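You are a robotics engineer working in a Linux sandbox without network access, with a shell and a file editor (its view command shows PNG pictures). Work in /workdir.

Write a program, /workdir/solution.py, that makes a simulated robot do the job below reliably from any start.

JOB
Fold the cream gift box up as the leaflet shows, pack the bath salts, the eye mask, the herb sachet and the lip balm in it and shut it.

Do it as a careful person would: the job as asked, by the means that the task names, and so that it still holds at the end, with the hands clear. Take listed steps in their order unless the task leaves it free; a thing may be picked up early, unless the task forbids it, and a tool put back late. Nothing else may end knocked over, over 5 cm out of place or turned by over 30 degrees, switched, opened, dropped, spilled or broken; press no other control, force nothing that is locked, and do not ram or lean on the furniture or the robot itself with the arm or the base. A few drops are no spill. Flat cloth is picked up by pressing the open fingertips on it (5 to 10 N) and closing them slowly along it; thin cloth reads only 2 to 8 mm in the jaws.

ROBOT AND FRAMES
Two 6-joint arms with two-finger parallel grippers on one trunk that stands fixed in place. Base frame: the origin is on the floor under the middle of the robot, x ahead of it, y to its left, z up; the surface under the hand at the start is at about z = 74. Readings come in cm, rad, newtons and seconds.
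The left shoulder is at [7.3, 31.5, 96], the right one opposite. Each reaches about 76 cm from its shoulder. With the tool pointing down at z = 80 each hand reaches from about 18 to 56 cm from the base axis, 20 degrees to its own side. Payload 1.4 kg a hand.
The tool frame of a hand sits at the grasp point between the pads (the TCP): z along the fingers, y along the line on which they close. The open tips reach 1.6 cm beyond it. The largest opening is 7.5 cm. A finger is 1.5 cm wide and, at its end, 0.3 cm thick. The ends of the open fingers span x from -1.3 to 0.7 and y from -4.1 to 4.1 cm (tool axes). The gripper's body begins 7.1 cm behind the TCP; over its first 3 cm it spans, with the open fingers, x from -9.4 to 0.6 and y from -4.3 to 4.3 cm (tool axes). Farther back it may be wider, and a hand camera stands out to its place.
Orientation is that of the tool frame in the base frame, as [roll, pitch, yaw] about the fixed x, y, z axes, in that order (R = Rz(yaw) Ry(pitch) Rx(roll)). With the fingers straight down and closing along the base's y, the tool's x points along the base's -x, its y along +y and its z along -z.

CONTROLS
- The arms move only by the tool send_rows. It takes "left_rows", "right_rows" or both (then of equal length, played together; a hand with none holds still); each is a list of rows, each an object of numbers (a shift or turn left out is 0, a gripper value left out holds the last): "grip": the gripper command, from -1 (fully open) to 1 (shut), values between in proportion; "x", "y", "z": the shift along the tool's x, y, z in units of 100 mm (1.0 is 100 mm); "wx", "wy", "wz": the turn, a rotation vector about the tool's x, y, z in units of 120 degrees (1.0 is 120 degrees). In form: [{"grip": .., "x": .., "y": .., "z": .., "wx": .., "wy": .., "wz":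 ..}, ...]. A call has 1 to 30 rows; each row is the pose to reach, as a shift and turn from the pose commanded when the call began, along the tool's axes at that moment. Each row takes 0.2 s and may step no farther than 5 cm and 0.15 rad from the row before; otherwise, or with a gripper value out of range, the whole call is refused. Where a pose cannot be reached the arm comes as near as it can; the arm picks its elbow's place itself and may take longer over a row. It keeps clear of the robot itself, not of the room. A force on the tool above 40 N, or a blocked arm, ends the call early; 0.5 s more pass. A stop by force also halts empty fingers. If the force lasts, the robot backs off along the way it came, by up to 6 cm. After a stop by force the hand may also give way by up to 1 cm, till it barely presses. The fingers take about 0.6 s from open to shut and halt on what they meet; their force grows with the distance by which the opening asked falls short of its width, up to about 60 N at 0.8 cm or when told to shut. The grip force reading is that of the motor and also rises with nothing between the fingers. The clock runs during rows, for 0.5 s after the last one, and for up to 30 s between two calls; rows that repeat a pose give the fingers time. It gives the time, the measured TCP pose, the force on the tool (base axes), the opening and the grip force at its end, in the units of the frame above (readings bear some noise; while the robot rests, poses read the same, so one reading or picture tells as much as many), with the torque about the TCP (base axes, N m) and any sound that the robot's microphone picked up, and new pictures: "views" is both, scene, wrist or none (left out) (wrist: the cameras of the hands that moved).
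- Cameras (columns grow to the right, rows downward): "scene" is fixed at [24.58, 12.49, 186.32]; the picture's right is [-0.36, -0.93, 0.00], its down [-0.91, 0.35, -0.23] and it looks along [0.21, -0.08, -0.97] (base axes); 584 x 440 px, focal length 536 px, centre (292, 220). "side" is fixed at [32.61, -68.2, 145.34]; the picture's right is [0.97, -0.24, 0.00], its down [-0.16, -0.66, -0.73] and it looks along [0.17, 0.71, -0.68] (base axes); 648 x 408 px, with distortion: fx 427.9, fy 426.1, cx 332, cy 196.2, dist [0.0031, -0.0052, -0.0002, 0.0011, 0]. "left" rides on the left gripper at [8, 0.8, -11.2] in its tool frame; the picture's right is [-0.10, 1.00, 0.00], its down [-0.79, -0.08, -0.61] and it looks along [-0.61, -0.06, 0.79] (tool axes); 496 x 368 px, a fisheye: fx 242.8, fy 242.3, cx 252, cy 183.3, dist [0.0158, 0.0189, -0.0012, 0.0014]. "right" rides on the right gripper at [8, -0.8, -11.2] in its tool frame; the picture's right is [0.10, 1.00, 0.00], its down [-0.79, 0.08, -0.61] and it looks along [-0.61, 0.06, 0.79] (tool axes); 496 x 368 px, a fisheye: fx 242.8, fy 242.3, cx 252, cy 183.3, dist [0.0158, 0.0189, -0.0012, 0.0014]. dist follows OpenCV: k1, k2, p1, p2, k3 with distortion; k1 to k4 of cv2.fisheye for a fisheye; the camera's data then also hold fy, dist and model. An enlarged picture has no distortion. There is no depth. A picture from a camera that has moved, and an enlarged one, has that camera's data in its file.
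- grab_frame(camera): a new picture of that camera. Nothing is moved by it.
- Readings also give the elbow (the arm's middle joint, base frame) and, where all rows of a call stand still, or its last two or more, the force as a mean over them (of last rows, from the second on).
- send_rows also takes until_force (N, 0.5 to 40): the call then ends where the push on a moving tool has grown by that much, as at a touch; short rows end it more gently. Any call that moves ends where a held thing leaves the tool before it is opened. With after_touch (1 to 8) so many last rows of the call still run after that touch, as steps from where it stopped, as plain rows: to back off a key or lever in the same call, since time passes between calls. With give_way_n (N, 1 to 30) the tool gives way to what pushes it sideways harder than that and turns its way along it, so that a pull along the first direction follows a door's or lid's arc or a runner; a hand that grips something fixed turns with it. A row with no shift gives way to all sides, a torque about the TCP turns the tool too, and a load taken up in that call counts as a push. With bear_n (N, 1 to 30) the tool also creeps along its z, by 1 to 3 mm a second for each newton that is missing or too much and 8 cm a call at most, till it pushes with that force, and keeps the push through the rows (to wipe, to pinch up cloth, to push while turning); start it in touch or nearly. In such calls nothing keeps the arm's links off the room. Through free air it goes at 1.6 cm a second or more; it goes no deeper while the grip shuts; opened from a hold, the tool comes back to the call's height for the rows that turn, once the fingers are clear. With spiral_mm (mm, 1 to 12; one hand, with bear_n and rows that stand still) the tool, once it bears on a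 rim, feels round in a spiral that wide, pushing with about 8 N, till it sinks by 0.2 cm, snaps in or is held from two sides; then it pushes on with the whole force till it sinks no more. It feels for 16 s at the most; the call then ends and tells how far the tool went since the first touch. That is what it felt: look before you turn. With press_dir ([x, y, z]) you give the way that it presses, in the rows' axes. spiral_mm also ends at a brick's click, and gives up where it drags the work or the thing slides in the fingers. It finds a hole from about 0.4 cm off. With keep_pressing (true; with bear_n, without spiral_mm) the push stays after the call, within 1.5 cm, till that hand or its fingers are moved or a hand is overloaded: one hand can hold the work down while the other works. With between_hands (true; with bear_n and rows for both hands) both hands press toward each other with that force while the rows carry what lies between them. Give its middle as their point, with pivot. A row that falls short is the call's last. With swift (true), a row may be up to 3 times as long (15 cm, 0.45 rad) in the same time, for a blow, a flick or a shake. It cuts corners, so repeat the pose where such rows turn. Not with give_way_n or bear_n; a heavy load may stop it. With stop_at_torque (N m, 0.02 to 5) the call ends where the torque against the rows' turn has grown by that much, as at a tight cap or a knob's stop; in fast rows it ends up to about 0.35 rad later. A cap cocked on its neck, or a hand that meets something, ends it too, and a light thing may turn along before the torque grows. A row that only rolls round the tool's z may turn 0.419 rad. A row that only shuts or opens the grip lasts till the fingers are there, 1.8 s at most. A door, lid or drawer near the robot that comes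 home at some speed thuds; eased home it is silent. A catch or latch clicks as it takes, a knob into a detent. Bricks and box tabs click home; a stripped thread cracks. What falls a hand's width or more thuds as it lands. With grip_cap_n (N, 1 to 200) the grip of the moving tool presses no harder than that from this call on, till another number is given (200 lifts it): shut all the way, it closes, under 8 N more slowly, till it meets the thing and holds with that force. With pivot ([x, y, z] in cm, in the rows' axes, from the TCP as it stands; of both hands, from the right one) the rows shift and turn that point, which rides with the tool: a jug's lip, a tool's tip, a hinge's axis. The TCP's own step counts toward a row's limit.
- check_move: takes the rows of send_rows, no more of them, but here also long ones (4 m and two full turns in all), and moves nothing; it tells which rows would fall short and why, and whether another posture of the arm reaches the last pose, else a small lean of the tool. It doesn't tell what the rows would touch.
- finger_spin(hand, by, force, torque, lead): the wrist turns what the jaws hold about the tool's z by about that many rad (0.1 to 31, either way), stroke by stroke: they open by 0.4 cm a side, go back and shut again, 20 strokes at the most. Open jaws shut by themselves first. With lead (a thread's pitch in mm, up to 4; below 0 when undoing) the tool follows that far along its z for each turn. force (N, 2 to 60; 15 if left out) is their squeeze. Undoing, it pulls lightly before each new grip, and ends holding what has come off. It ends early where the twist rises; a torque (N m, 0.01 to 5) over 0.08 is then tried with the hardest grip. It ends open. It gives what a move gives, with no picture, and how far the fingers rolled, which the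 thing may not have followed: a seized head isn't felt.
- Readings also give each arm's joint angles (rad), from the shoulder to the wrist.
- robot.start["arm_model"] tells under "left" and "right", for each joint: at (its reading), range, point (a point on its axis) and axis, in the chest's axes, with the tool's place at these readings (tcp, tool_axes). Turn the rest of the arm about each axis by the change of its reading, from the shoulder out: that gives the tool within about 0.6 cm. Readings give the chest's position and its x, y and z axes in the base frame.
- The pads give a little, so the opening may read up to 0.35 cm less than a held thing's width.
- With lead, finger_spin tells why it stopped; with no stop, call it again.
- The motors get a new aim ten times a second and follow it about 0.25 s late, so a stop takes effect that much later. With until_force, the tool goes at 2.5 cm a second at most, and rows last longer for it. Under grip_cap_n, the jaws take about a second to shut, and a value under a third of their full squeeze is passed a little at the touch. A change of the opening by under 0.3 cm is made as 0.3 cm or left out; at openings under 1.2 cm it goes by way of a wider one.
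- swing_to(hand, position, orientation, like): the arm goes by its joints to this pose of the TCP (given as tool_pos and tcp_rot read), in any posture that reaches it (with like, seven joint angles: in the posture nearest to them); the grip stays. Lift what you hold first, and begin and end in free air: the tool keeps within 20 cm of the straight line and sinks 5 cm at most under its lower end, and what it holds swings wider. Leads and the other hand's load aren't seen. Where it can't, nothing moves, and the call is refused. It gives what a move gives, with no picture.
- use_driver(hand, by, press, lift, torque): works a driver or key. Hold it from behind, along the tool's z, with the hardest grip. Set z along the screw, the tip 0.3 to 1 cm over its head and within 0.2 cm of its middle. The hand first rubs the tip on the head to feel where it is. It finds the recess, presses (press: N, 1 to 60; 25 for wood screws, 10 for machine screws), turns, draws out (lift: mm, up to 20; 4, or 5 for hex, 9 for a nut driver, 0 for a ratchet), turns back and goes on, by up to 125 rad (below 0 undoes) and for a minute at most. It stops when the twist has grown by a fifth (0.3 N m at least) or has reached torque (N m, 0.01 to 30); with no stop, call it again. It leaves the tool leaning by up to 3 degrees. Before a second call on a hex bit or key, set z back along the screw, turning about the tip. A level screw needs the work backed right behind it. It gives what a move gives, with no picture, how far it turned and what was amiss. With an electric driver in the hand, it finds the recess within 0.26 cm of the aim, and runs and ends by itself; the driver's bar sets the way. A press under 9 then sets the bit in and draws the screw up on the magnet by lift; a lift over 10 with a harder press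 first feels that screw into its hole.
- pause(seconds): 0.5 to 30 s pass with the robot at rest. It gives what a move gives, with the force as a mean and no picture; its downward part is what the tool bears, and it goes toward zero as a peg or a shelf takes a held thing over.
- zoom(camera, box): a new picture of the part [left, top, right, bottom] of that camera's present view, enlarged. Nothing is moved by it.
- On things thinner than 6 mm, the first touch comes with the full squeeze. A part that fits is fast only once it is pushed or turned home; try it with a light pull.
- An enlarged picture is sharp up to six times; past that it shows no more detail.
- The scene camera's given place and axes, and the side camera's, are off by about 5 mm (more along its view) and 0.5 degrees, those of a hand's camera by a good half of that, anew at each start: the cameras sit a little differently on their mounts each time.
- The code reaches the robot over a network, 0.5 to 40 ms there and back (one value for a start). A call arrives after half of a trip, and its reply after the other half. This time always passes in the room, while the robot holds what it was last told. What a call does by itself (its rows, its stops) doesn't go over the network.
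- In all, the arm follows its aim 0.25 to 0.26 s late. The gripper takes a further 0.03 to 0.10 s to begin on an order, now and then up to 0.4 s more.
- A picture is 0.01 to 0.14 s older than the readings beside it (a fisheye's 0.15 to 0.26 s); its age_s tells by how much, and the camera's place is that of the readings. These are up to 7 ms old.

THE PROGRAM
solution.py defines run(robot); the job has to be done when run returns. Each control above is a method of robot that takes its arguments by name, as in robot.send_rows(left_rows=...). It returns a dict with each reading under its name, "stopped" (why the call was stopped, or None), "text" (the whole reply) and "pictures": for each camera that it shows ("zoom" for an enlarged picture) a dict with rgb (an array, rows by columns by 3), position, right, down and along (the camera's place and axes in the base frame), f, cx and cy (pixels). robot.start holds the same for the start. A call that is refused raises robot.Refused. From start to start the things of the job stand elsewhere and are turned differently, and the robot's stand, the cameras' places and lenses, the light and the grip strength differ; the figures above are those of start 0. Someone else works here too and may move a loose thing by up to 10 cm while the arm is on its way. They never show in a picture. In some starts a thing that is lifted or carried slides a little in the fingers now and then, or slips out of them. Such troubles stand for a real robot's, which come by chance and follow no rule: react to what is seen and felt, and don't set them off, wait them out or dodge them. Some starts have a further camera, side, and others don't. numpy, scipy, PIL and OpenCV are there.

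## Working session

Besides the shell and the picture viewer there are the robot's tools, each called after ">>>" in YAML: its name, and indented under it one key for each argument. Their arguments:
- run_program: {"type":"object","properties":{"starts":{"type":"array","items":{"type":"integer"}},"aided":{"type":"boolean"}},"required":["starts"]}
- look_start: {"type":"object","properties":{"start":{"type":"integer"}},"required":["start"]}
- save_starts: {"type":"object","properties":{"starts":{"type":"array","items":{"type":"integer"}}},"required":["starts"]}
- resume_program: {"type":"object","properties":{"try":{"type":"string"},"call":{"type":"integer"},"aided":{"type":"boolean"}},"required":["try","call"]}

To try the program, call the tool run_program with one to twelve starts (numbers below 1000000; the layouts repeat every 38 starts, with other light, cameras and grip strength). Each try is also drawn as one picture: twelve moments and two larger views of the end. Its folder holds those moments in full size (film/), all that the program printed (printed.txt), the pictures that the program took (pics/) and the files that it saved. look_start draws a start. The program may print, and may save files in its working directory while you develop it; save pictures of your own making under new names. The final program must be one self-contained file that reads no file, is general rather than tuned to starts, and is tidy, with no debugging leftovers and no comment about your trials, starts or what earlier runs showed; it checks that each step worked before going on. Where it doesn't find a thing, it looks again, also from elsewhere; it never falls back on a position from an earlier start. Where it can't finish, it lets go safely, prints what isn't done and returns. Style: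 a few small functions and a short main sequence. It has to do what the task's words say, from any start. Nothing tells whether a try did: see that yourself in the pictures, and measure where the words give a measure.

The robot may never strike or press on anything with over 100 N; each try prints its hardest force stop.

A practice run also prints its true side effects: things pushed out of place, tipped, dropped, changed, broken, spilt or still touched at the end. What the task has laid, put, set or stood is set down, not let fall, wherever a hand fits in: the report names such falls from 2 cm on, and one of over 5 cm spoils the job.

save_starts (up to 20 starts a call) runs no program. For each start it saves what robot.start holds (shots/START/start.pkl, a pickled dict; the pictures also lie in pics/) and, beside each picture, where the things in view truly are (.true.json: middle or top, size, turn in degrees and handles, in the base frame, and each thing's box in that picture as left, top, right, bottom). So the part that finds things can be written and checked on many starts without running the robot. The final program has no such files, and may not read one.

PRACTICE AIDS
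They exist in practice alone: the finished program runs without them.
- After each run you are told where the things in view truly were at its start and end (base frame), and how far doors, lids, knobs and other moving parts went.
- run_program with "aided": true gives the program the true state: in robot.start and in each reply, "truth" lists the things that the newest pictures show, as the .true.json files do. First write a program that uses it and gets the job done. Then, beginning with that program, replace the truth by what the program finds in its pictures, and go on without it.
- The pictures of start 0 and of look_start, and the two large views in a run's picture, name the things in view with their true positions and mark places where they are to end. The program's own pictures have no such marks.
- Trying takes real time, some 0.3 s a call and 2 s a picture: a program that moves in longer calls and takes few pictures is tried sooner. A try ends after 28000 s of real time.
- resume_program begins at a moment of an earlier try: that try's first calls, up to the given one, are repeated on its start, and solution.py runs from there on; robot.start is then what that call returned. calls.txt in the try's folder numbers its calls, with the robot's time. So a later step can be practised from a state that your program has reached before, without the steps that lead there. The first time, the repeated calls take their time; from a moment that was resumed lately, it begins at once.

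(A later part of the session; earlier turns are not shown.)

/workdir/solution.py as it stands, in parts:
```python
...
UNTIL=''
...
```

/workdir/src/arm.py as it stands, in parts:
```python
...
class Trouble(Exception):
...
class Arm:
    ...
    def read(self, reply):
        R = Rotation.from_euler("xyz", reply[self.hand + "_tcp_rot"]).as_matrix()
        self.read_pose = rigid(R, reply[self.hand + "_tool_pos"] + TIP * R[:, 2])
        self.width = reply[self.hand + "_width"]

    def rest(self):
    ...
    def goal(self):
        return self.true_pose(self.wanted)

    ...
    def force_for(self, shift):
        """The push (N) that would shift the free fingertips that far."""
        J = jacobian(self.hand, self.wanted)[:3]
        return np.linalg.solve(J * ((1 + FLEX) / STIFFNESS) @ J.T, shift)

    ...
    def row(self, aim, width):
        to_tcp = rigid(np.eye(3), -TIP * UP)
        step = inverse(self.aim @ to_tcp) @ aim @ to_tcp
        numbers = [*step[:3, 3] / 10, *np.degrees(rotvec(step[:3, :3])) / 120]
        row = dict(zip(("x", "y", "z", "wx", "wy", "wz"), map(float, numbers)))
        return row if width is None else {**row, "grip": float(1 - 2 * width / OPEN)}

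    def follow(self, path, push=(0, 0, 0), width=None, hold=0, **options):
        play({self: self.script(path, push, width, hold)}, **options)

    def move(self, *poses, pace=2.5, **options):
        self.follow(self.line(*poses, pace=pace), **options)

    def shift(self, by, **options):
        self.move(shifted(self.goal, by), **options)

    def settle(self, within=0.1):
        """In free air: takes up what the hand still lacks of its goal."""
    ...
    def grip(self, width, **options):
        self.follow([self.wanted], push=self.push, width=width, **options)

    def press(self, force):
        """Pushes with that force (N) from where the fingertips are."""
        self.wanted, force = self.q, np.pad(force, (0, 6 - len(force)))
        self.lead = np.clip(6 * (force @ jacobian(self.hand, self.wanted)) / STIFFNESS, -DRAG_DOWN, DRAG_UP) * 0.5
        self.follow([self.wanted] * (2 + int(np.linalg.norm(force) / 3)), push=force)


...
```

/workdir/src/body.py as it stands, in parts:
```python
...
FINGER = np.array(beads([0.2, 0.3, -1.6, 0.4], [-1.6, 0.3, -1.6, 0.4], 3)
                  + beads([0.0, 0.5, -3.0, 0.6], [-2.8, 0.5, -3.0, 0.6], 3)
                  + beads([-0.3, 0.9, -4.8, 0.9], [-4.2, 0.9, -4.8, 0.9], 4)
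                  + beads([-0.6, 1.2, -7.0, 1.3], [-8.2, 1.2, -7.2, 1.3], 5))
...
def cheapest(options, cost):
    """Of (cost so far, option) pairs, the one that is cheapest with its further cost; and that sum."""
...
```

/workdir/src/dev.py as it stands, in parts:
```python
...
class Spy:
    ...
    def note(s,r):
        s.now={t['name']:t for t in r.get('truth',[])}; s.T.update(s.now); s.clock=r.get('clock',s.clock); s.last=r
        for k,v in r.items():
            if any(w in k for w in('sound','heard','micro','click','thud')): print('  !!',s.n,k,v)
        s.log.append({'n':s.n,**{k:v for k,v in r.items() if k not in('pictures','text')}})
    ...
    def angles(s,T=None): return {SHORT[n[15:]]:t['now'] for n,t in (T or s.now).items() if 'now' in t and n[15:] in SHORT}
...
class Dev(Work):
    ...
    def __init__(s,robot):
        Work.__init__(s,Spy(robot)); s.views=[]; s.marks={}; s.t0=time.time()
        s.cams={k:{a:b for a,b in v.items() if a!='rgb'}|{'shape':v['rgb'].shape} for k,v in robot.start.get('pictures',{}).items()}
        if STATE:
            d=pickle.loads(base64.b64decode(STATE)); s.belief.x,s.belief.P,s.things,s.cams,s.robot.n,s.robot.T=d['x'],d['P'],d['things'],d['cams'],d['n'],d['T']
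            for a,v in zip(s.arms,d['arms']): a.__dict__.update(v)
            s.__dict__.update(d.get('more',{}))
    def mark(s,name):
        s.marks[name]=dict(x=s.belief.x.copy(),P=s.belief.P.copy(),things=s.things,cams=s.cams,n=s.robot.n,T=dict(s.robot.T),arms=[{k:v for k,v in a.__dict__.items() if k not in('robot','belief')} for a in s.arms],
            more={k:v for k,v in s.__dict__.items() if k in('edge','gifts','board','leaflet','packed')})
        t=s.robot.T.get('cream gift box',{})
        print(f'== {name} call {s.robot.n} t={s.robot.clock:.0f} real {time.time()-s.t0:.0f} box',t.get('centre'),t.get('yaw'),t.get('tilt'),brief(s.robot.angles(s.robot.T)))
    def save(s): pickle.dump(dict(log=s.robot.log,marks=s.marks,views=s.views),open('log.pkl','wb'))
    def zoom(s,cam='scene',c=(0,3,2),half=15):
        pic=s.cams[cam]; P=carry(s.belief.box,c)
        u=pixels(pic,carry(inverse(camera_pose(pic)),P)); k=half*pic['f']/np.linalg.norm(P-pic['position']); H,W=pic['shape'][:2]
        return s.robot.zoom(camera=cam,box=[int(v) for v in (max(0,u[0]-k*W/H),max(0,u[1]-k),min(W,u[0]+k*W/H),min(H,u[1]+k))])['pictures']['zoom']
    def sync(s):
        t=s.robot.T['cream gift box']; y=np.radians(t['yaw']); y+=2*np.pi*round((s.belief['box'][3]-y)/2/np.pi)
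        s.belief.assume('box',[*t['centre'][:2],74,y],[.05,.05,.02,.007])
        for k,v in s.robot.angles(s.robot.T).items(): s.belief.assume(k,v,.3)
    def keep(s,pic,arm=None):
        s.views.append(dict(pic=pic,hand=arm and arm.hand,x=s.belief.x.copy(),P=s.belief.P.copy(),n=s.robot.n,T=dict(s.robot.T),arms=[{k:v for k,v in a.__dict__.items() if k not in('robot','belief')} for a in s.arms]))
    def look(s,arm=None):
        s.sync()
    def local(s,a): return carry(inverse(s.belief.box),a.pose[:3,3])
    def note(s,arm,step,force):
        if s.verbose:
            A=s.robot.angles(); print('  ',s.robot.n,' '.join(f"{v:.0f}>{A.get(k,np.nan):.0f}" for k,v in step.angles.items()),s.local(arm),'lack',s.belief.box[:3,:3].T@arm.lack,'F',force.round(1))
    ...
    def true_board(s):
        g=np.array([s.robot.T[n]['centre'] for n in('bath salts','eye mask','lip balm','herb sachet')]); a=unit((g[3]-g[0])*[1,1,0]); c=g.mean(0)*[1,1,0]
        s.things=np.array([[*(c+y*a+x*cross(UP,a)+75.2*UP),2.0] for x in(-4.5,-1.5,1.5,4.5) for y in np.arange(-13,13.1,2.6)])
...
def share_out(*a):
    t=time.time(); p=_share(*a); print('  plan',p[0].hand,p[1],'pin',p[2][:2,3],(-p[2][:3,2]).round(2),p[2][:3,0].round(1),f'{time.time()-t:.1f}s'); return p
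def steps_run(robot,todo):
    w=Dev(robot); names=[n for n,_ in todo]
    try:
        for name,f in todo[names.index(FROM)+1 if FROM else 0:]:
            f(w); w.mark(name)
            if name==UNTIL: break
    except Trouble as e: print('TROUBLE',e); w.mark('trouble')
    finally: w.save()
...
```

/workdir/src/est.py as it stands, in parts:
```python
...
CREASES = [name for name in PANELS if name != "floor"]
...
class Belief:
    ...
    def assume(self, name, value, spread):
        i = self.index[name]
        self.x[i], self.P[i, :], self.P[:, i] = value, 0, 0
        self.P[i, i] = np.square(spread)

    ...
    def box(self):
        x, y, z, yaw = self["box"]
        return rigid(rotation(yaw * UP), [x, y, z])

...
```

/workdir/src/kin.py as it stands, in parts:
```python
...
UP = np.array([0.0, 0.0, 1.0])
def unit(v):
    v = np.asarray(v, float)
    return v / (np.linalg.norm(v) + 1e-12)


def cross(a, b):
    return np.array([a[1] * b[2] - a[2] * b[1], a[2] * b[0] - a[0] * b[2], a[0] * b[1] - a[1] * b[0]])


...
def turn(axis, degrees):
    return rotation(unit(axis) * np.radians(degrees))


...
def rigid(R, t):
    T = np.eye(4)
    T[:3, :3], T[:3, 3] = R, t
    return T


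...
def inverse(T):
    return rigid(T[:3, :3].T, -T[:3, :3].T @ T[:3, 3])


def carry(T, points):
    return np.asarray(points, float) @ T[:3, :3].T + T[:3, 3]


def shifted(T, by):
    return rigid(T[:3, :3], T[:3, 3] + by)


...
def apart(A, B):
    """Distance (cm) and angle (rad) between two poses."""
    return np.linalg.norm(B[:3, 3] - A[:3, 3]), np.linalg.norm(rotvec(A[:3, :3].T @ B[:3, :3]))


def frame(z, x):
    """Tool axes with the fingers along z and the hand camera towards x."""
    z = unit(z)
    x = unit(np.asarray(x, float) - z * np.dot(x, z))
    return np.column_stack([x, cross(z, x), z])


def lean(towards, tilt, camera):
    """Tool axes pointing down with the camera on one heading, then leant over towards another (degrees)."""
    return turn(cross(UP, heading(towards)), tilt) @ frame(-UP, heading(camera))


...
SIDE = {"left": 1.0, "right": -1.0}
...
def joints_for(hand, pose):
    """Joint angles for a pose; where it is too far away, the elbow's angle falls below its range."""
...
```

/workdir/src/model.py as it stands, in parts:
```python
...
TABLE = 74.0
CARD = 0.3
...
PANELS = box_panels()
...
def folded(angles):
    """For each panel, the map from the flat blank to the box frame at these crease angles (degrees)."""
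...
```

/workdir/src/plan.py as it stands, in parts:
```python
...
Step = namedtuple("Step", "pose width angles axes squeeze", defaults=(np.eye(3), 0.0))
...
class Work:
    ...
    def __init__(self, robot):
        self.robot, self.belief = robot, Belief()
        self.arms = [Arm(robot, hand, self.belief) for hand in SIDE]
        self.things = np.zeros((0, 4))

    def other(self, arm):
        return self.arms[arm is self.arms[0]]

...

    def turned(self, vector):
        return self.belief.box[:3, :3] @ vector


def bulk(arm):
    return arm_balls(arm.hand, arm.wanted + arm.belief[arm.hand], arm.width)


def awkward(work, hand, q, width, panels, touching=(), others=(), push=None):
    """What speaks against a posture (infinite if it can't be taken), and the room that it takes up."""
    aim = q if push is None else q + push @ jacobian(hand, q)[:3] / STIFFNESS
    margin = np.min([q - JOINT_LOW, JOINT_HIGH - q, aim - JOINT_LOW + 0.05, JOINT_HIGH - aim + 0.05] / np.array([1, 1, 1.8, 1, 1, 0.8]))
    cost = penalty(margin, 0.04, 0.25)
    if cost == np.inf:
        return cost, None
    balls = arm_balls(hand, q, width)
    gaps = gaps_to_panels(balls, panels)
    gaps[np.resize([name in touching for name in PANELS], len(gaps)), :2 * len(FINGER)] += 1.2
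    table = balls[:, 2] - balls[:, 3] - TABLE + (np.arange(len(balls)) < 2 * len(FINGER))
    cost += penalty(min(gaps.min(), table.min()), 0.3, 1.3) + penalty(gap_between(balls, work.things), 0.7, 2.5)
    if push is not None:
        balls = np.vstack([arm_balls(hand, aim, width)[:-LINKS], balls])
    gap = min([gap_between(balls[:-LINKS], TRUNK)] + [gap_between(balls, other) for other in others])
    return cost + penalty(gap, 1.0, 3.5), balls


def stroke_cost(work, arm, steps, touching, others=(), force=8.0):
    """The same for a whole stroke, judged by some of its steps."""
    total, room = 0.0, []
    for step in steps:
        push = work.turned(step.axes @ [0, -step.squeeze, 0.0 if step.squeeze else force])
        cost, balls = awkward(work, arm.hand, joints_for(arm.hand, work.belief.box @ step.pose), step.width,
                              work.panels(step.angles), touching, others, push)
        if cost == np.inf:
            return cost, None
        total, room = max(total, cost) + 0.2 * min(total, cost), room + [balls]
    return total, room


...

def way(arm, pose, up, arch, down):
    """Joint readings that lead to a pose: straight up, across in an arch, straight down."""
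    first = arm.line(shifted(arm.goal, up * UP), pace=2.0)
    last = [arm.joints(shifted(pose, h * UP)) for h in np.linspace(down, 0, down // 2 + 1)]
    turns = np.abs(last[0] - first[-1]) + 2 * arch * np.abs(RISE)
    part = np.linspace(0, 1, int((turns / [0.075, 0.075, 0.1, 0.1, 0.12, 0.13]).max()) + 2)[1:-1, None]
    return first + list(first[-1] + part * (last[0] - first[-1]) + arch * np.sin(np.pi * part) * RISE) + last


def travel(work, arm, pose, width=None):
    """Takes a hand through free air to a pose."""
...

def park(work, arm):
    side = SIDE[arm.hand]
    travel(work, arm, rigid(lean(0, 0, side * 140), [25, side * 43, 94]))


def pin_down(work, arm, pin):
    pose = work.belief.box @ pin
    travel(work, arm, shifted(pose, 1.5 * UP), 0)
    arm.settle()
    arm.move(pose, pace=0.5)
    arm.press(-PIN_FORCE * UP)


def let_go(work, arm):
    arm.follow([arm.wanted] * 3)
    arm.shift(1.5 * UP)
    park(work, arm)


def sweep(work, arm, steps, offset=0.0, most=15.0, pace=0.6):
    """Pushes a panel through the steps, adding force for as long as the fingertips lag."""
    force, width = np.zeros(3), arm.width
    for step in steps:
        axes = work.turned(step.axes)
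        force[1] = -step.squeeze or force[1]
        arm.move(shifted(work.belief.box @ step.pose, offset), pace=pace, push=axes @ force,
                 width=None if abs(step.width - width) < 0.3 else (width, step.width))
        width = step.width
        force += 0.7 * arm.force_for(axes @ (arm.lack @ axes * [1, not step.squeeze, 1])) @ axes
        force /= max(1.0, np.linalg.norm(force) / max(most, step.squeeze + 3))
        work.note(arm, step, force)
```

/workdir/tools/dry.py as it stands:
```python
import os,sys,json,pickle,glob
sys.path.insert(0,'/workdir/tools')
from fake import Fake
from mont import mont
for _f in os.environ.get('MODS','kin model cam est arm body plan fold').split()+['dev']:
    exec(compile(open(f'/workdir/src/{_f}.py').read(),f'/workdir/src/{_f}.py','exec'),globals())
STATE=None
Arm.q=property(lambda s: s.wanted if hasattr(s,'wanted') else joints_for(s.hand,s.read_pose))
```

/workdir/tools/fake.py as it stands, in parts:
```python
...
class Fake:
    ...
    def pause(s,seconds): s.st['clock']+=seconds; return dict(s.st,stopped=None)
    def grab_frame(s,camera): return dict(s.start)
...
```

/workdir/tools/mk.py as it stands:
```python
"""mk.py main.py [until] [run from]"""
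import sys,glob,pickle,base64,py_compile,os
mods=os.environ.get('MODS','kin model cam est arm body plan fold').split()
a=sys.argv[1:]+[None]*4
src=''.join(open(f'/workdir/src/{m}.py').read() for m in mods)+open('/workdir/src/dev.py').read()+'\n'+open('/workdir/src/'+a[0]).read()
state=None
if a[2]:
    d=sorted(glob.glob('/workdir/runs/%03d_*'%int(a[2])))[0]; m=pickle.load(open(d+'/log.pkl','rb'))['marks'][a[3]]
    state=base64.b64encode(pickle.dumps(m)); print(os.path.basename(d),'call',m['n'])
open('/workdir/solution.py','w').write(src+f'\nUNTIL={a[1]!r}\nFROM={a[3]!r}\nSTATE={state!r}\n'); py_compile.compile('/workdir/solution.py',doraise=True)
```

```bash
cd /workdir
python3 - <<'E'
s=open('src/arm.py').read()
s=s.replace("""        self.width = reply[self.hand + "_width"]
""","""        self.width, self.force = reply[self.hand + "_width"], np.array(reply[self.hand + "_force"])
""")
open('src/arm.py','w').write(s)
s=open('src/plan.py').read()
a=s.index('Step = '); b=s.index('RISE =')
s=s[:a]+'''Step = namedtuple("Step", "pose width angles axes load squeeze", defaults=(np.eye(3), 0.0, 0.0))
Step.__doc__ = """A hand's pose in the box frame, its opening, the creases' angles by then, the pushed panel's axes (along
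its crease, out from it, into it), the force that it should take, and one to keep up towards the crease."""

PIN_FORCE = 27.0
FLOOR = list(product((-5.5, -3, 0, 3, 5.5), (-5, -2.5, 0, 2.5, 5)))
'''+s[b:]
s=s.replace("""        self.things = np.zeros((0, 4))
""","""        self.things, self.edge, self.holder = np.zeros((0, 4)), 0.0, None
""")
s=s.replace("""    def turned(self, vector):
        return self.belief.box[:3, :3] @ vector
""","""    def turned(self, vector):
        return self.belief.box[:3, :3] @ vector

    def on_table(self, point):
        \"\"\"How far behind the table's edge a point of the box frame lies.\"\"\"
        return carry(self.belief.box, point)[0] - self.edge
""")
s=s.replace("""    table = balls[:, 2] - balls[:, 3] - TABLE + (np.arange(len(balls)) < 2 * len(FINGER))
""","""    table = np.hypot(np.maximum(balls[:, 2] - TABLE, 0), np.maximum(work.edge - balls[:, 0], 0)) - balls[:, 3]
    table[:2 * len(FINGER)] += 1.0
""")
a=s.index('def stroke_cost'); b=s.index('def way(')
s=s[:a]+'''def stroke_cost(work, arm, steps, touching, others=()):
    """The same for a whole stroke, judged by some of its steps."""
    total, room = 0.0, []
    for step in steps:
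        cost, balls = awkward(work, arm.hand, joints_for(arm.hand, work.belief.box @ step.pose), step.width,
                              work.panels(step.angles), touching, others, work.turned(step.axes @ [0, -step.squeeze, step.load]))
        if cost == np.inf:
            return cost, None
        total, room = max(total, cost) + 0.2 * min(total, cost), room + [balls]
    return total, room


def choose_pin(work, arm, spots, steps, others):
    """Where and how a hand best presses the card down, out of the way of a stroke. spots: (cost, (x, y))"""
    panels, side = np.vstack([work.panels(step.angles) for step in steps]), SIDE[arm.hand]
    options = [(cost + (tilt / 50) ** 2 + abs(camera) / 900, (spot, side * way, tilt, side * way + camera))
               for cost, spot in spots if work.on_table([*spot, 0]) > 2
               for way, tilt, camera in product(range(60, 181, 24), (12, 22, 31, 40), (0, -45, 45, -90, 90, 180))]
    if arm is work.holder:
        here = carry(inverse(work.belief.box), arm.goal[:3, 3])[:2]
        options += [(cost - 1.0, "stay") for cost, spot in spots if np.linalg.norm(here - spot) < 1.5]

    def pose(option):
        return arm.goal if option == "stay" else rigid(lean(*option[1:]), carry(work.belief.box, [*option[0], CARD]))

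    best, cost = cheapest(options, lambda option: awkward(work, arm.hand, joints_for(arm.hand, pose(option)), 0, panels,
                                                          (), others, -PIN_FORCE * UP)[0])
    return None if best in (None, "stay") else inverse(work.belief.box) @ pose(best), cost


def share_out(work, options, keys, touching, spots):
    """Which arm works, with which option, and the other one's pin. keys(option) gives telling steps of the work."""
    plans, lowest = [], np.inf
    for arm in work.arms:
        left = list(options)
        for _ in range(3):
            option, cost = cheapest(left, lambda option: stroke_cost(work, arm, keys(option), touching)[0])
            if cost >= lowest:
                break
            steps, left = keys(option), [pair for pair in left if pair[1] != option]
            pin, more = choose_pin(work, work.other(arm), spots, steps, stroke_cost(work, arm, steps, touching)[1])
            plans.append((cost + more, arm, option, pin))
            lowest = min(lowest, cost + max(more, 0))
            if more < 1.5:
                break
    if lowest == np.inf:
        raise Trouble("the hands find no room for it")
    return min(plans, key=lambda plan: plan[0])[1:]


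'''+s[b:]
a=s.index('def park(')
s=s[:a]+'''def park(work, arm):
    pose = rigid(lean(0, 0, SIDE[arm.hand] * 140), [25, SIDE[arm.hand] * 43, 94])
    if apart(arm.goal, pose)[0] > 3:
        travel(work, arm, pose)


def let_go(work):
    """Takes the hand that presses the card down off it."""
    arm, work.holder = work.holder, None
    if arm:
        arm.follow([arm.wanted] * 4)
        arm.shift(1.5 * UP)


def pin_down(work, arm, pin):
    """Presses the card down with shut fingers; with no pin given, the hand stays on the present one."""
    if pin is None:
        return
    let_go(work)
    park(work, work.other(arm))
    pose = work.belief.box @ pin
    travel(work, arm, shifted(pose, 1.2 * UP), 0)
    arm.move(pose, pace=0.5)
    arm.press(-0.6 * PIN_FORCE * UP)
    arm.follow([arm.wanted] * 3, push=arm.push * np.clip(PIN_FORCE / max(arm.force[2], 1), 1.0, 1.6))
    work.holder = arm


def brace(work, force):
    """The pressing hand also pushes that way (box frame), against what is to come."""
    arm = work.holder
    arm.follow([arm.wanted] * 2, push=work.turned(force) + arm.push[2] * UP)


def sweep(work, arm, steps, offset=0.0, most=15.0, pace=0.7):
    """Pushes a panel through the steps, adding force for as long as the fingertips lag."""
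    extra, width = np.zeros(3), arm.width
    for step in steps:
        axes = work.turned(step.axes)
        for _ in range(2):
            force = extra + [0, -step.squeeze, step.load]
            force /= max(1.0, np.linalg.norm(force) / most)
            arm.move(shifted(work.belief.box @ step.pose, offset), pace=pace, push=axes @ force,
                     width=None if abs(step.width - width) < 0.3 else (width, step.width))
            width, lack = step.width, arm.lack @ axes * [1, not step.squeeze, 1]
            extra = (force - [0, -step.squeeze, step.load] + 0.8 * arm.force_for(axes @ lack) @ axes) * [1, not step.squeeze, 1]
            work.note(arm, step, force)
            if np.linalg.norm(lack) < 0.9:
                break
'''
open('src/plan.py','w').write(s)
E
cat > src/fold.py <<'E'


# ---------------------------------------------------------------- folding by pushing

Flap = namedtuple("Flap", "shares out end spots force first")
FLAPS = {   # how a bend is shared among its creases, the way out, its free end, places along that, the grip on it (N), the first lift
    "side+": Flap({"side+": 1.0}, np.array([1, 0, 0]), 13.5, (-4, 0, 4), 11.0, 23),
    "side-": Flap({"side-": 1.0}, np.array([-1, 0, 0]), 13.5, (-4, 0, 4), 11.0, 23),
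    "front": Flap({"front": 0.62, "top": 0.2, "inner": 0.18}, np.array([0, -1, 0]), 18.08, (0,), 5.0, 36),
    "back": Flap({"back": 0.53, "lid": 0.39, "flap": 0.08}, np.array([0, 1, 0]), 31.62, (-3, 0, 3), 4.0, 36),
}
TAPER = 14.0        # degrees between a finger's back and the tool's axis
OVERBEND = 140      # a little past the most that a crease bends; only so it stays near a right angle
CREEP = 4.0         # seconds for which a bend is held


def stages(*stops, by):
    """Evenly spaced rows of numbers through the stops; the first column changes by at most `by`."""
    rows = [np.array(stops[0], float)]
    for a, b in zip(stops, stops[1:]):
        rows += list(np.linspace(a, b, int(abs(b[0] - a[0]) / by) + 2)[1:])
    return rows


def crease_moment(angle, rest):
    """N cm that a crease takes at an angle, coming from the one at which it rests."""
    return 0.55 * np.clip(angle - rest, 0, 0.36 * angle + 6.4)


def flap_step(flap, option, now, angles, roll, depth, squeeze=0.0):
    """Shut fingers, rolled inward, with their back on a flap's free end and their tips `depth` past it."""
    spot, camera, pitch = option
    along, last = cross(flap.out, UP), list(flap.shares)[-1]
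    panel = folded(angles)[last]
    axes = panel[:3, :3] @ np.column_stack([along, flap.out, UP])
    R = turn(along, roll) @ turn(flap.out, pitch) @ frame(-UP, camera * along)
    down = turn(along, roll + TAPER) @ -UP
    past = down if down @ axes[:, 2] < 0 else -axes[:, 1]
    tip = carry(panel, flap.end * flap.out + spot * along) + depth * past + 0.2 * turn(along, roll) @ flap.out
    return Step(rigid(R, tip), 0.0, angles, axes, crease_moment(angles[last], now[last]) / 4.0, squeeze)


def bend(flap, angles):
    return sum(angles[name] for name in flap.shares)


def bent(flap, now, total):
    """A flap's angles when it is bent on from the present ones to that total."""
    return {name: now[name] + share * (total - bend(flap, now)) for name, share in flap.shares.items()}


def end_height(flap, angles):
    return carry(folded(angles)[list(flap.shares)[-1]], flap.end * flap.out)[2]


def prise_steps(flap, option, now):
    """A flap that lies flat rises by friction on its edge, so long as the finger's back overhangs it."""
    rows = stages((bend(flap, now), 5), (flap.first, flap.first - 9), by=flap.first / 2.9)
    return [flap_step(flap, option, now, bent(flap, now, a), roll, 0, flap.force) for a, roll in rows + rows[-1:]]


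def side_steps(flap, option, now, depth):
    start = bend(flap, now)
    stops = [stop for stop in ((45, depth, 7.0), (70, max(depth, 0.9), 3.0), (90, 1.3, 0.0), (OVERBEND, 1.3, 0.0)) if stop[0] > start + 5]
    steps = [flap_step(flap, option, now, bent(flap, now, a), 0, past, squeeze)
             for a, past, squeeze in stages((start, depth, stops[0][2] * 1.3), *stops, by=17)]
    return steps + [steps[-1]._replace(load=steps[-1].load + 2)]


def roll_steps(flap, option, now, depth):
    """The front wall is pushed up and its inner wall over; the jaws open astride the ridge and shut on both."""
    names = list(flap.shares)
    stops = [(a, 92 * min(a / 140, 1), roll, squeeze) for a, roll, squeeze in ((60, -12, 2.0), (100, -25, 0), (140, -25, 0), (182, -25, 0), (272, 2, 0))
             if a > bend(flap, now) + 15]
    steps = []
    for a, front, roll, squeeze in stages((bend(flap, now), now["front"], stops[0][2] if depth > 1 else 0, 2 * stops[0][3]), *stops, by=19):
        step = flap_step(flap, option, now, dict(zip(names, (front, (a - front) / 2, (a - front) / 2))), roll, np.interp(a, (60, 100), (depth, 1.3)), squeeze)
        closing = turn(cross(flap.out, UP), roll) @ flap.out
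        width = np.interp(a, (130, 165), (0, 4.9)) if a < 181 else max((step.pose[1, 3] + 7.9) / -closing[1], 0.6)
        step = step._replace(pose=shifted(step.pose, closing * width / 2), width=width)
        if a > 181:
            step = step._replace(axes=np.diag([1.0, -1, -1]), load=step.load * np.cos(np.radians(a - 182)) + 2, squeeze=4.0)
        steps.append(step)
    return steps


def lid_steps(flap, option, now, depth):
    stops = (bend(flap, now), 0 if depth < 1 else -10, 3.0), (max(50, bend(flap, now) + 10), -20, 1.5), (105, -25, 0.0)
    return [flap_step(flap, option, now, bent(flap, now, a), roll, depth, squeeze) for a, roll, squeeze in stages(*stops, by=14)]


def flap_options(flap):
    return [((pitch / 25) ** 2 + abs(spot) / 40, (spot, camera, pitch))
            for spot, camera, pitch in product(flap.spots, (1, -1), (0, -12, 12, -24, 24, -33, 33))]


def engage(work, arm, step):
    """Brings the fingertips to a flap's end, by way of the table if they belong on it. Returns how far off they read."""
    start, out = work.belief.box @ step.pose, work.turned(unit(cross(UP, step.axes[:, 0])))
    if not -0.3 < step.pose[2, 3] < 0.3:
        travel(work, arm, shifted(start, 1.0 * out + 0.3 * UP), 0)
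        arm.settle(0.2)
        return 0.0
    travel(work, arm, shifted(start, 1.0 * out + 0.9 * UP), 0)
    arm.move(shifted(start, 0.9 * out - 0.2 * UP), pace=0.3, push=-1.5 * UP)
    start[2, 3] = arm.pose[2, 3]
    arm.move(start, pace=0.25, push=-3 * out - UP)
    arm.follow([arm.wanted] * 4, push=-step.squeeze * out - UP)
    work.note(arm, step, arm.pose[:3, 3] - (work.belief.box @ step.pose)[:3, 3])
    return arm.pose[:3, 3] - (work.belief.box @ step.pose)[:3, 3]


def prise(work, arm, steps):
    sweep(work, arm, steps[1:], engage(work, arm, steps[0]), pace=0.35)
    work.robot.pause(seconds=CREEP)
    arm.shift(2.0 * work.turned(unit(cross(UP, steps[0].axes[:, 0]))), pace=0.5)


def push_over(work, arm, steps):
    """Pushes a flap along the steps, holds it there, and goes back with it till it has sprung back."""
    offset = engage(work, arm, steps[0])
    sweep(work, arm, steps[1:], offset)
    work.robot.pause(seconds=CREEP)
    total = [sum(step.angles.values()) for step in steps]
    back = [step for step, a in zip(steps, total) if a > 0.5 * total[-1] - 15]
    arm.move(*[shifted(work.belief.box @ step.pose, offset) for step in back[::-1]], pace=1.2)
    arm.shift(1.5 * UP - work.turned(back[0].axes[:, 2]))


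def roll_over(work, arm, steps):
    sweep(work, arm, steps[1:], engage(work, arm, steps[0]))
    arm.follow([arm.wanted] * 3, push=work.turned([0, 3, -8]), width=0, hold=3)
    work.note(arm, steps[-1], np.zeros(3))
    arm.follow([arm.wanted] * 3, width=3.0, hold=1)
    arm.shift(4.5 * UP)


def fold_flap(work, name, make_steps, perform, done):
    """Folds a flap up from the table, with the other hand pressing the floor down."""
    flap, flat = FLAPS[name], dict.fromkeys(CREASES, 0.0)

    def keys(option):
        start = flap_step(flap, option, flat, bent(flap, flat, 0), 0, 0)
        return ([start._replace(pose=shifted(start.pose, 1.5 * flap.out + UP))] + prise_steps(flap, option, flat)[::4]
                + make_steps(flap, option, bent(flap, flat, 10), 0.8)[::-3])

    spots = [(np.sum((np.array(spot) - 2 * flap.out[:2]) ** 2) / 60, spot) for spot in FLOOR]
    arm, option, pin = share_out(work, flap_options(flap), keys, flap.shares, spots)
    pin_down(work, work.other(arm), pin)
    brace(work, 0.4 * flap.force * flap.out)
    for attempt in range(6):
        work.look(arm)
        now = work.belief.angles
        if done(now):
            return
        gap = end_height(flap, now)
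        if work.on_table((flap.end - 1) * flap.out + option[0] * cross(flap.out, UP)) < -2:
            gap += 1.5
        if gap < 0.3:
            prise(work, arm, prise_steps(flap, option, now))
        else:
            perform(work, arm, make_steps(flap, option, now, gap if gap < 1.7 else 1.3))
    raise Trouble(f"the {name} doesn't stay up")


# ---------------------------------------------------------------- folding by gripping and turning

def grip_step(name, angles, middle, approach, camera, width=0.0):
    """Jaws on a panel's two faces: they come along `approach` and are centred on a point of the blank."""
    R = frame(approach, camera * cross(UP, approach))
    return Step(folded(angles)[name] @ rigid(R, np.array([*middle, CARD / 2]) + R @ [0.9, 0, 1.3]), width, angles)


def twist_steps(name, now, middle, approach, camera, early, *stops):
    """Open jaws come over the panel, turned `early` degrees ahead of it, shut, and take it through the stops."""
    start = {key: now[key] for key in stops[-1]}
    over = grip_step(name, start, middle, approach, camera, 3.0 + early / 10)
    ahead = grip_step(name, {**start, name: start[name] + early}, middle, approach, camera)
    pad = rigid(np.eye(3), [-0.9, 0, -1.3])
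    over = over._replace(pose=rigid(ahead.pose[:3, :3], (over.pose @ pad)[:3, 3]) @ inverse(pad))
    rows = stages(*[[sum(stop.values()), *stop.values()] for stop in (ahead.angles, *stops)], by=7)
    return ([over._replace(pose=over.pose @ rigid(np.eye(3), -3.8 * UP)), over]
            + [grip_step(name, dict(zip(start, row[1:])), middle, approach, camera) for row in rows])


def twist(work, arm, name, steps):
    """Plays such steps, holds the last, and lets go where the panel is then at rest."""
    poses = [work.belief.box @ step.pose for step in steps]
    travel(work, arm, poses[0], steps[0].width)
    arm.settle(0.2)
    arm.move(poses[1], pace=1.2)
    arm.move(poses[2], pace=0.5, width=(steps[1].width, 0), hold=3)
    work.note(arm, steps[2], np.zeros(3))
    arm.move(*poses[3:], pace=2.0)
    work.note(arm, steps[-1], np.zeros(3))
    work.robot.pause(seconds=CREEP)
    work.note(arm, steps[-1], np.zeros(3))
    rest = max(0.64 * (min(steps[-1].angles[name], 135) - 10) + 4, steps[2].angles[name])
    arm.move(*[pose for pose, step in zip(poses[2:], steps[2:]) if step.angles[name] >= rest][::-1], pace=2.0)
    arm.grip(2.5, hold=1)
    arm.move(arm.goal @ rigid(np.eye(3), -3.8 * UP), pace=1.5)


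def fold_by_twist(work, name, options, make_steps, touching, spots, enough):
    for attempt in range(4):
        now = work.belief.angles
        if now[name] > enough:
            return

        def keys(option):
            steps = make_steps(now, *option)
            return steps[:2] + steps[:1:-max(1, (len(steps) - 3) // 3)]

        arm, option, pin = share_out(work, options, keys, touching, spots)
        pin_down(work, work.other(arm), pin)
        work.look(arm)
        twist(work, arm, name, make_steps(work.belief.angles, *option))
        work.look(arm)
    raise Trouble(f"the {name} doesn't stay in")


def fold_ear(work, name):
    side, (s, e) = PANELS[name][0], np.sign(PANELS[name][3][0])

    def make_steps(now, camera, early, slant, end):
        return twist_steps(name, now, (s * 12.0, e * 11.1), turn(UP, slant) @ [-s, 0, 0], camera, early,
                           {side: 87, name: now[name] + early + 10}, {side: 87, name: end})

    options = [((early / 35) ** 2 + (slant / 20) ** 2 + (OVERBEND + 5 - end) / 8, (camera, early, slant, end)) for camera, early, slant, end
               in product((1, -1), (0, 15, 30, 42), (0, -10, 10, -20, 20), (OVERBEND + 5, OVERBEND - 5, 115))]
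    spots = [(0.0, spot) for spot in [*product((-4, 0, 4), (-4, 4)), (0, 0), *product((-4, 0, 4), (-15.5, 17, 23))]]
    fold_by_twist(work, name, options, make_steps, (name, side), spots, 70)
E
cat > src/m1.py <<'E'
TODO=([('begin',Dev.begin)]+[(n,lambda w,n=n:fold_flap(w,n,side_steps,push_over,lambda a:a[n]>72)) for n in('side-','side+')]
      +[(n.replace(' ',''),lambda w,n=n:fold_ear(w,n)) for n in('back ear+','back ear-','front ear-','front ear+')]
      +[('front',lambda w:fold_flap(w,'front',roll_steps,roll_over,lambda a:a['front']+a['top']+a['inner']>255)),
        ('back',lambda w:fold_flap(w,'back',lid_steps,push_over,lambda a:a['back']+a['lid']>35))])
def run(robot): steps_run(robot,TODO)
E
cat > tools/t6.py <<'E'
exec(open('/workdir/tools/dry.py').read())
exec(open('/workdir/src/m1.py').read())
def dry(w):
    w.verbose=False; w.look=lambda arm=None:None
    def wrap(f,final):
        def g(work,arm,*a):
            f(work,arm,*a)
            for k,v in a[-1][-1].angles.items(): work.belief.assume(k,max(work.belief[k][0],v if final else .64*(min(v,135)-10)),1)
        return g
    return wrap
wrap=None
for arg in sys.argv[1:]:
    s,*pose=map(float,arg.split(','))
    w=Dev(Fake(int(s))); w.sync(); w.true_board()
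    if pose: w.belief.assume('box',[*pose[:2],74,np.radians(pose[2])],.1)
    print(s,w.belief['box'])
    if wrap is None:
        wrap=dry(w); prise,push_over,twist,roll_over=wrap(prise,0),wrap(push_over,0),wrap(twist,0),wrap(roll_over,1)
    dry(w)
    for a in w.arms: park(w,a)
    for n,f in TODO[1:]:
        try: print(n,end=''); f(w)
        except Trouble as e: print(n,e); break
    print(w.robot.n,w.robot.clock)
E
python3 - <<'E'
s=open('/workdir/src/dev.py').read()
s=s.replace("'pin',p[2][:2,3],(-p[2][:3,2]).round(2),p[2][:3,0].round(1),f'","'pin',*(['stay'] if p[2] is None else [p[2][:2,3],(-p[2][:3,2]).round(2),p[2][:3,0].round(1)]),f'")
s=s.replace("s.__dict__.update(d.get('more',{}))","s.__dict__.update(d.get('more',{})); s.holder=next((a for a in s.arms if a.hand==d['holder']),None)")
s=s.replace("s.marks[name]=dict(x=","s.marks[name]=dict(holder=s.holder and s.holder.hand,x=")
s=s.replace("""    def look(s,arm=None):
        s.sync()""","""    def look(s,arm=None):
        if arm: s.keep(s.robot.grab_frame(camera=arm.hand)['pictures'][arm.hand],arm)
        s.keep(s.zoom(c=(0,5,2),half=21)); s.sync()""")
s+='''
_play=play; JOINTS=[]
def play(scripts,**o):
    before={a:joints_for(a.hand,a.read_pose) for a in scripts}; _play(scripts,**o)
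    for a in scripts: JOINTS.append((a.robot.n,a.hand,before[a],joints_for(a.hand,a.read_pose),joints_for(a.hand,a.aim),a.wanted,a.lead,a.push,a.force))
'''
s=s.replace("views=s.views)","views=s.views,joints=JOINTS)")
open('/workdir/src/dev.py','w').write(s)
E
python3 tools/t6.py 37 2
```

```text
37.0 [34.3  -6.1  74.    3.07]
side-  plan right (0, 1, 0) pin [ 3. -0.] [ 0.48 -0.18  0.86] [-0.3 -0.9 -0. ] 3.2s
side+  plan left (4, 1, 12) pin [-3.   2.5] [-0.12  0.17  0.98] [0.8 0.6 0. ] 10.6s
backear+  plan right (1, 15, 0, 145) pin [ -4.  -15.5] [-0.09 -0.19  0.98] [-0.4 -0.9 -0.2] 0.5s
backear-  plan right (1, 0, 0, 145) pin stay 0.5s
frontear-  plan left (-1, 0, 10, 145) pin [-4. 17.] [-0.04  0.2   0.98] [-0.2  1.  -0.2] 0.6s
frontear+  plan left (-1, 30, -10, 145) pin stay 1.1s
frontfront the hands find no room for it
121 252.5000000000001
2.0 [ 36.   -15.1   74.    -2.86]
side-  plan right (0, -1, 0) pin [ 3.  -2.5] [ 0.39 -0.33  0.86] [-0.6 -0.8 -0. ] 3.1s
side+  plan right (0, 1, 0) pin [-3.  -2.5] [ 0.01 -0.37  0.93] [ 0.7 -0.6 -0.3] 6.1s
backear+  plan right (1, 0, 0, 145) pin [ -4.  -15.5] [-0.15 -0.14  0.98] [-0.7 -0.7 -0.2] 0.5s
backear-  plan right (1, 0, 0, 145) pin stay 0.5s
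frontear-  plan right (-1, 0, 0, 145) pin [  4.  -15.5] [ 0.16 -0.34  0.93] [-0.9 -0.4  0. ] 1.2s
frontear+  plan right (-1, 0, 0, 145) pin [ -4.  -15.5] [-0.14 -0.35  0.93] [ 0.9 -0.4 -0. ] 1.3s
front  plan left (0, -1, -12) pin [3.  2.5] [0.21 0.31 0.93] [ 0.8 -0.6 -0. ] 7.0s
backback the hands find no room for it
171 342.40000000000015
```

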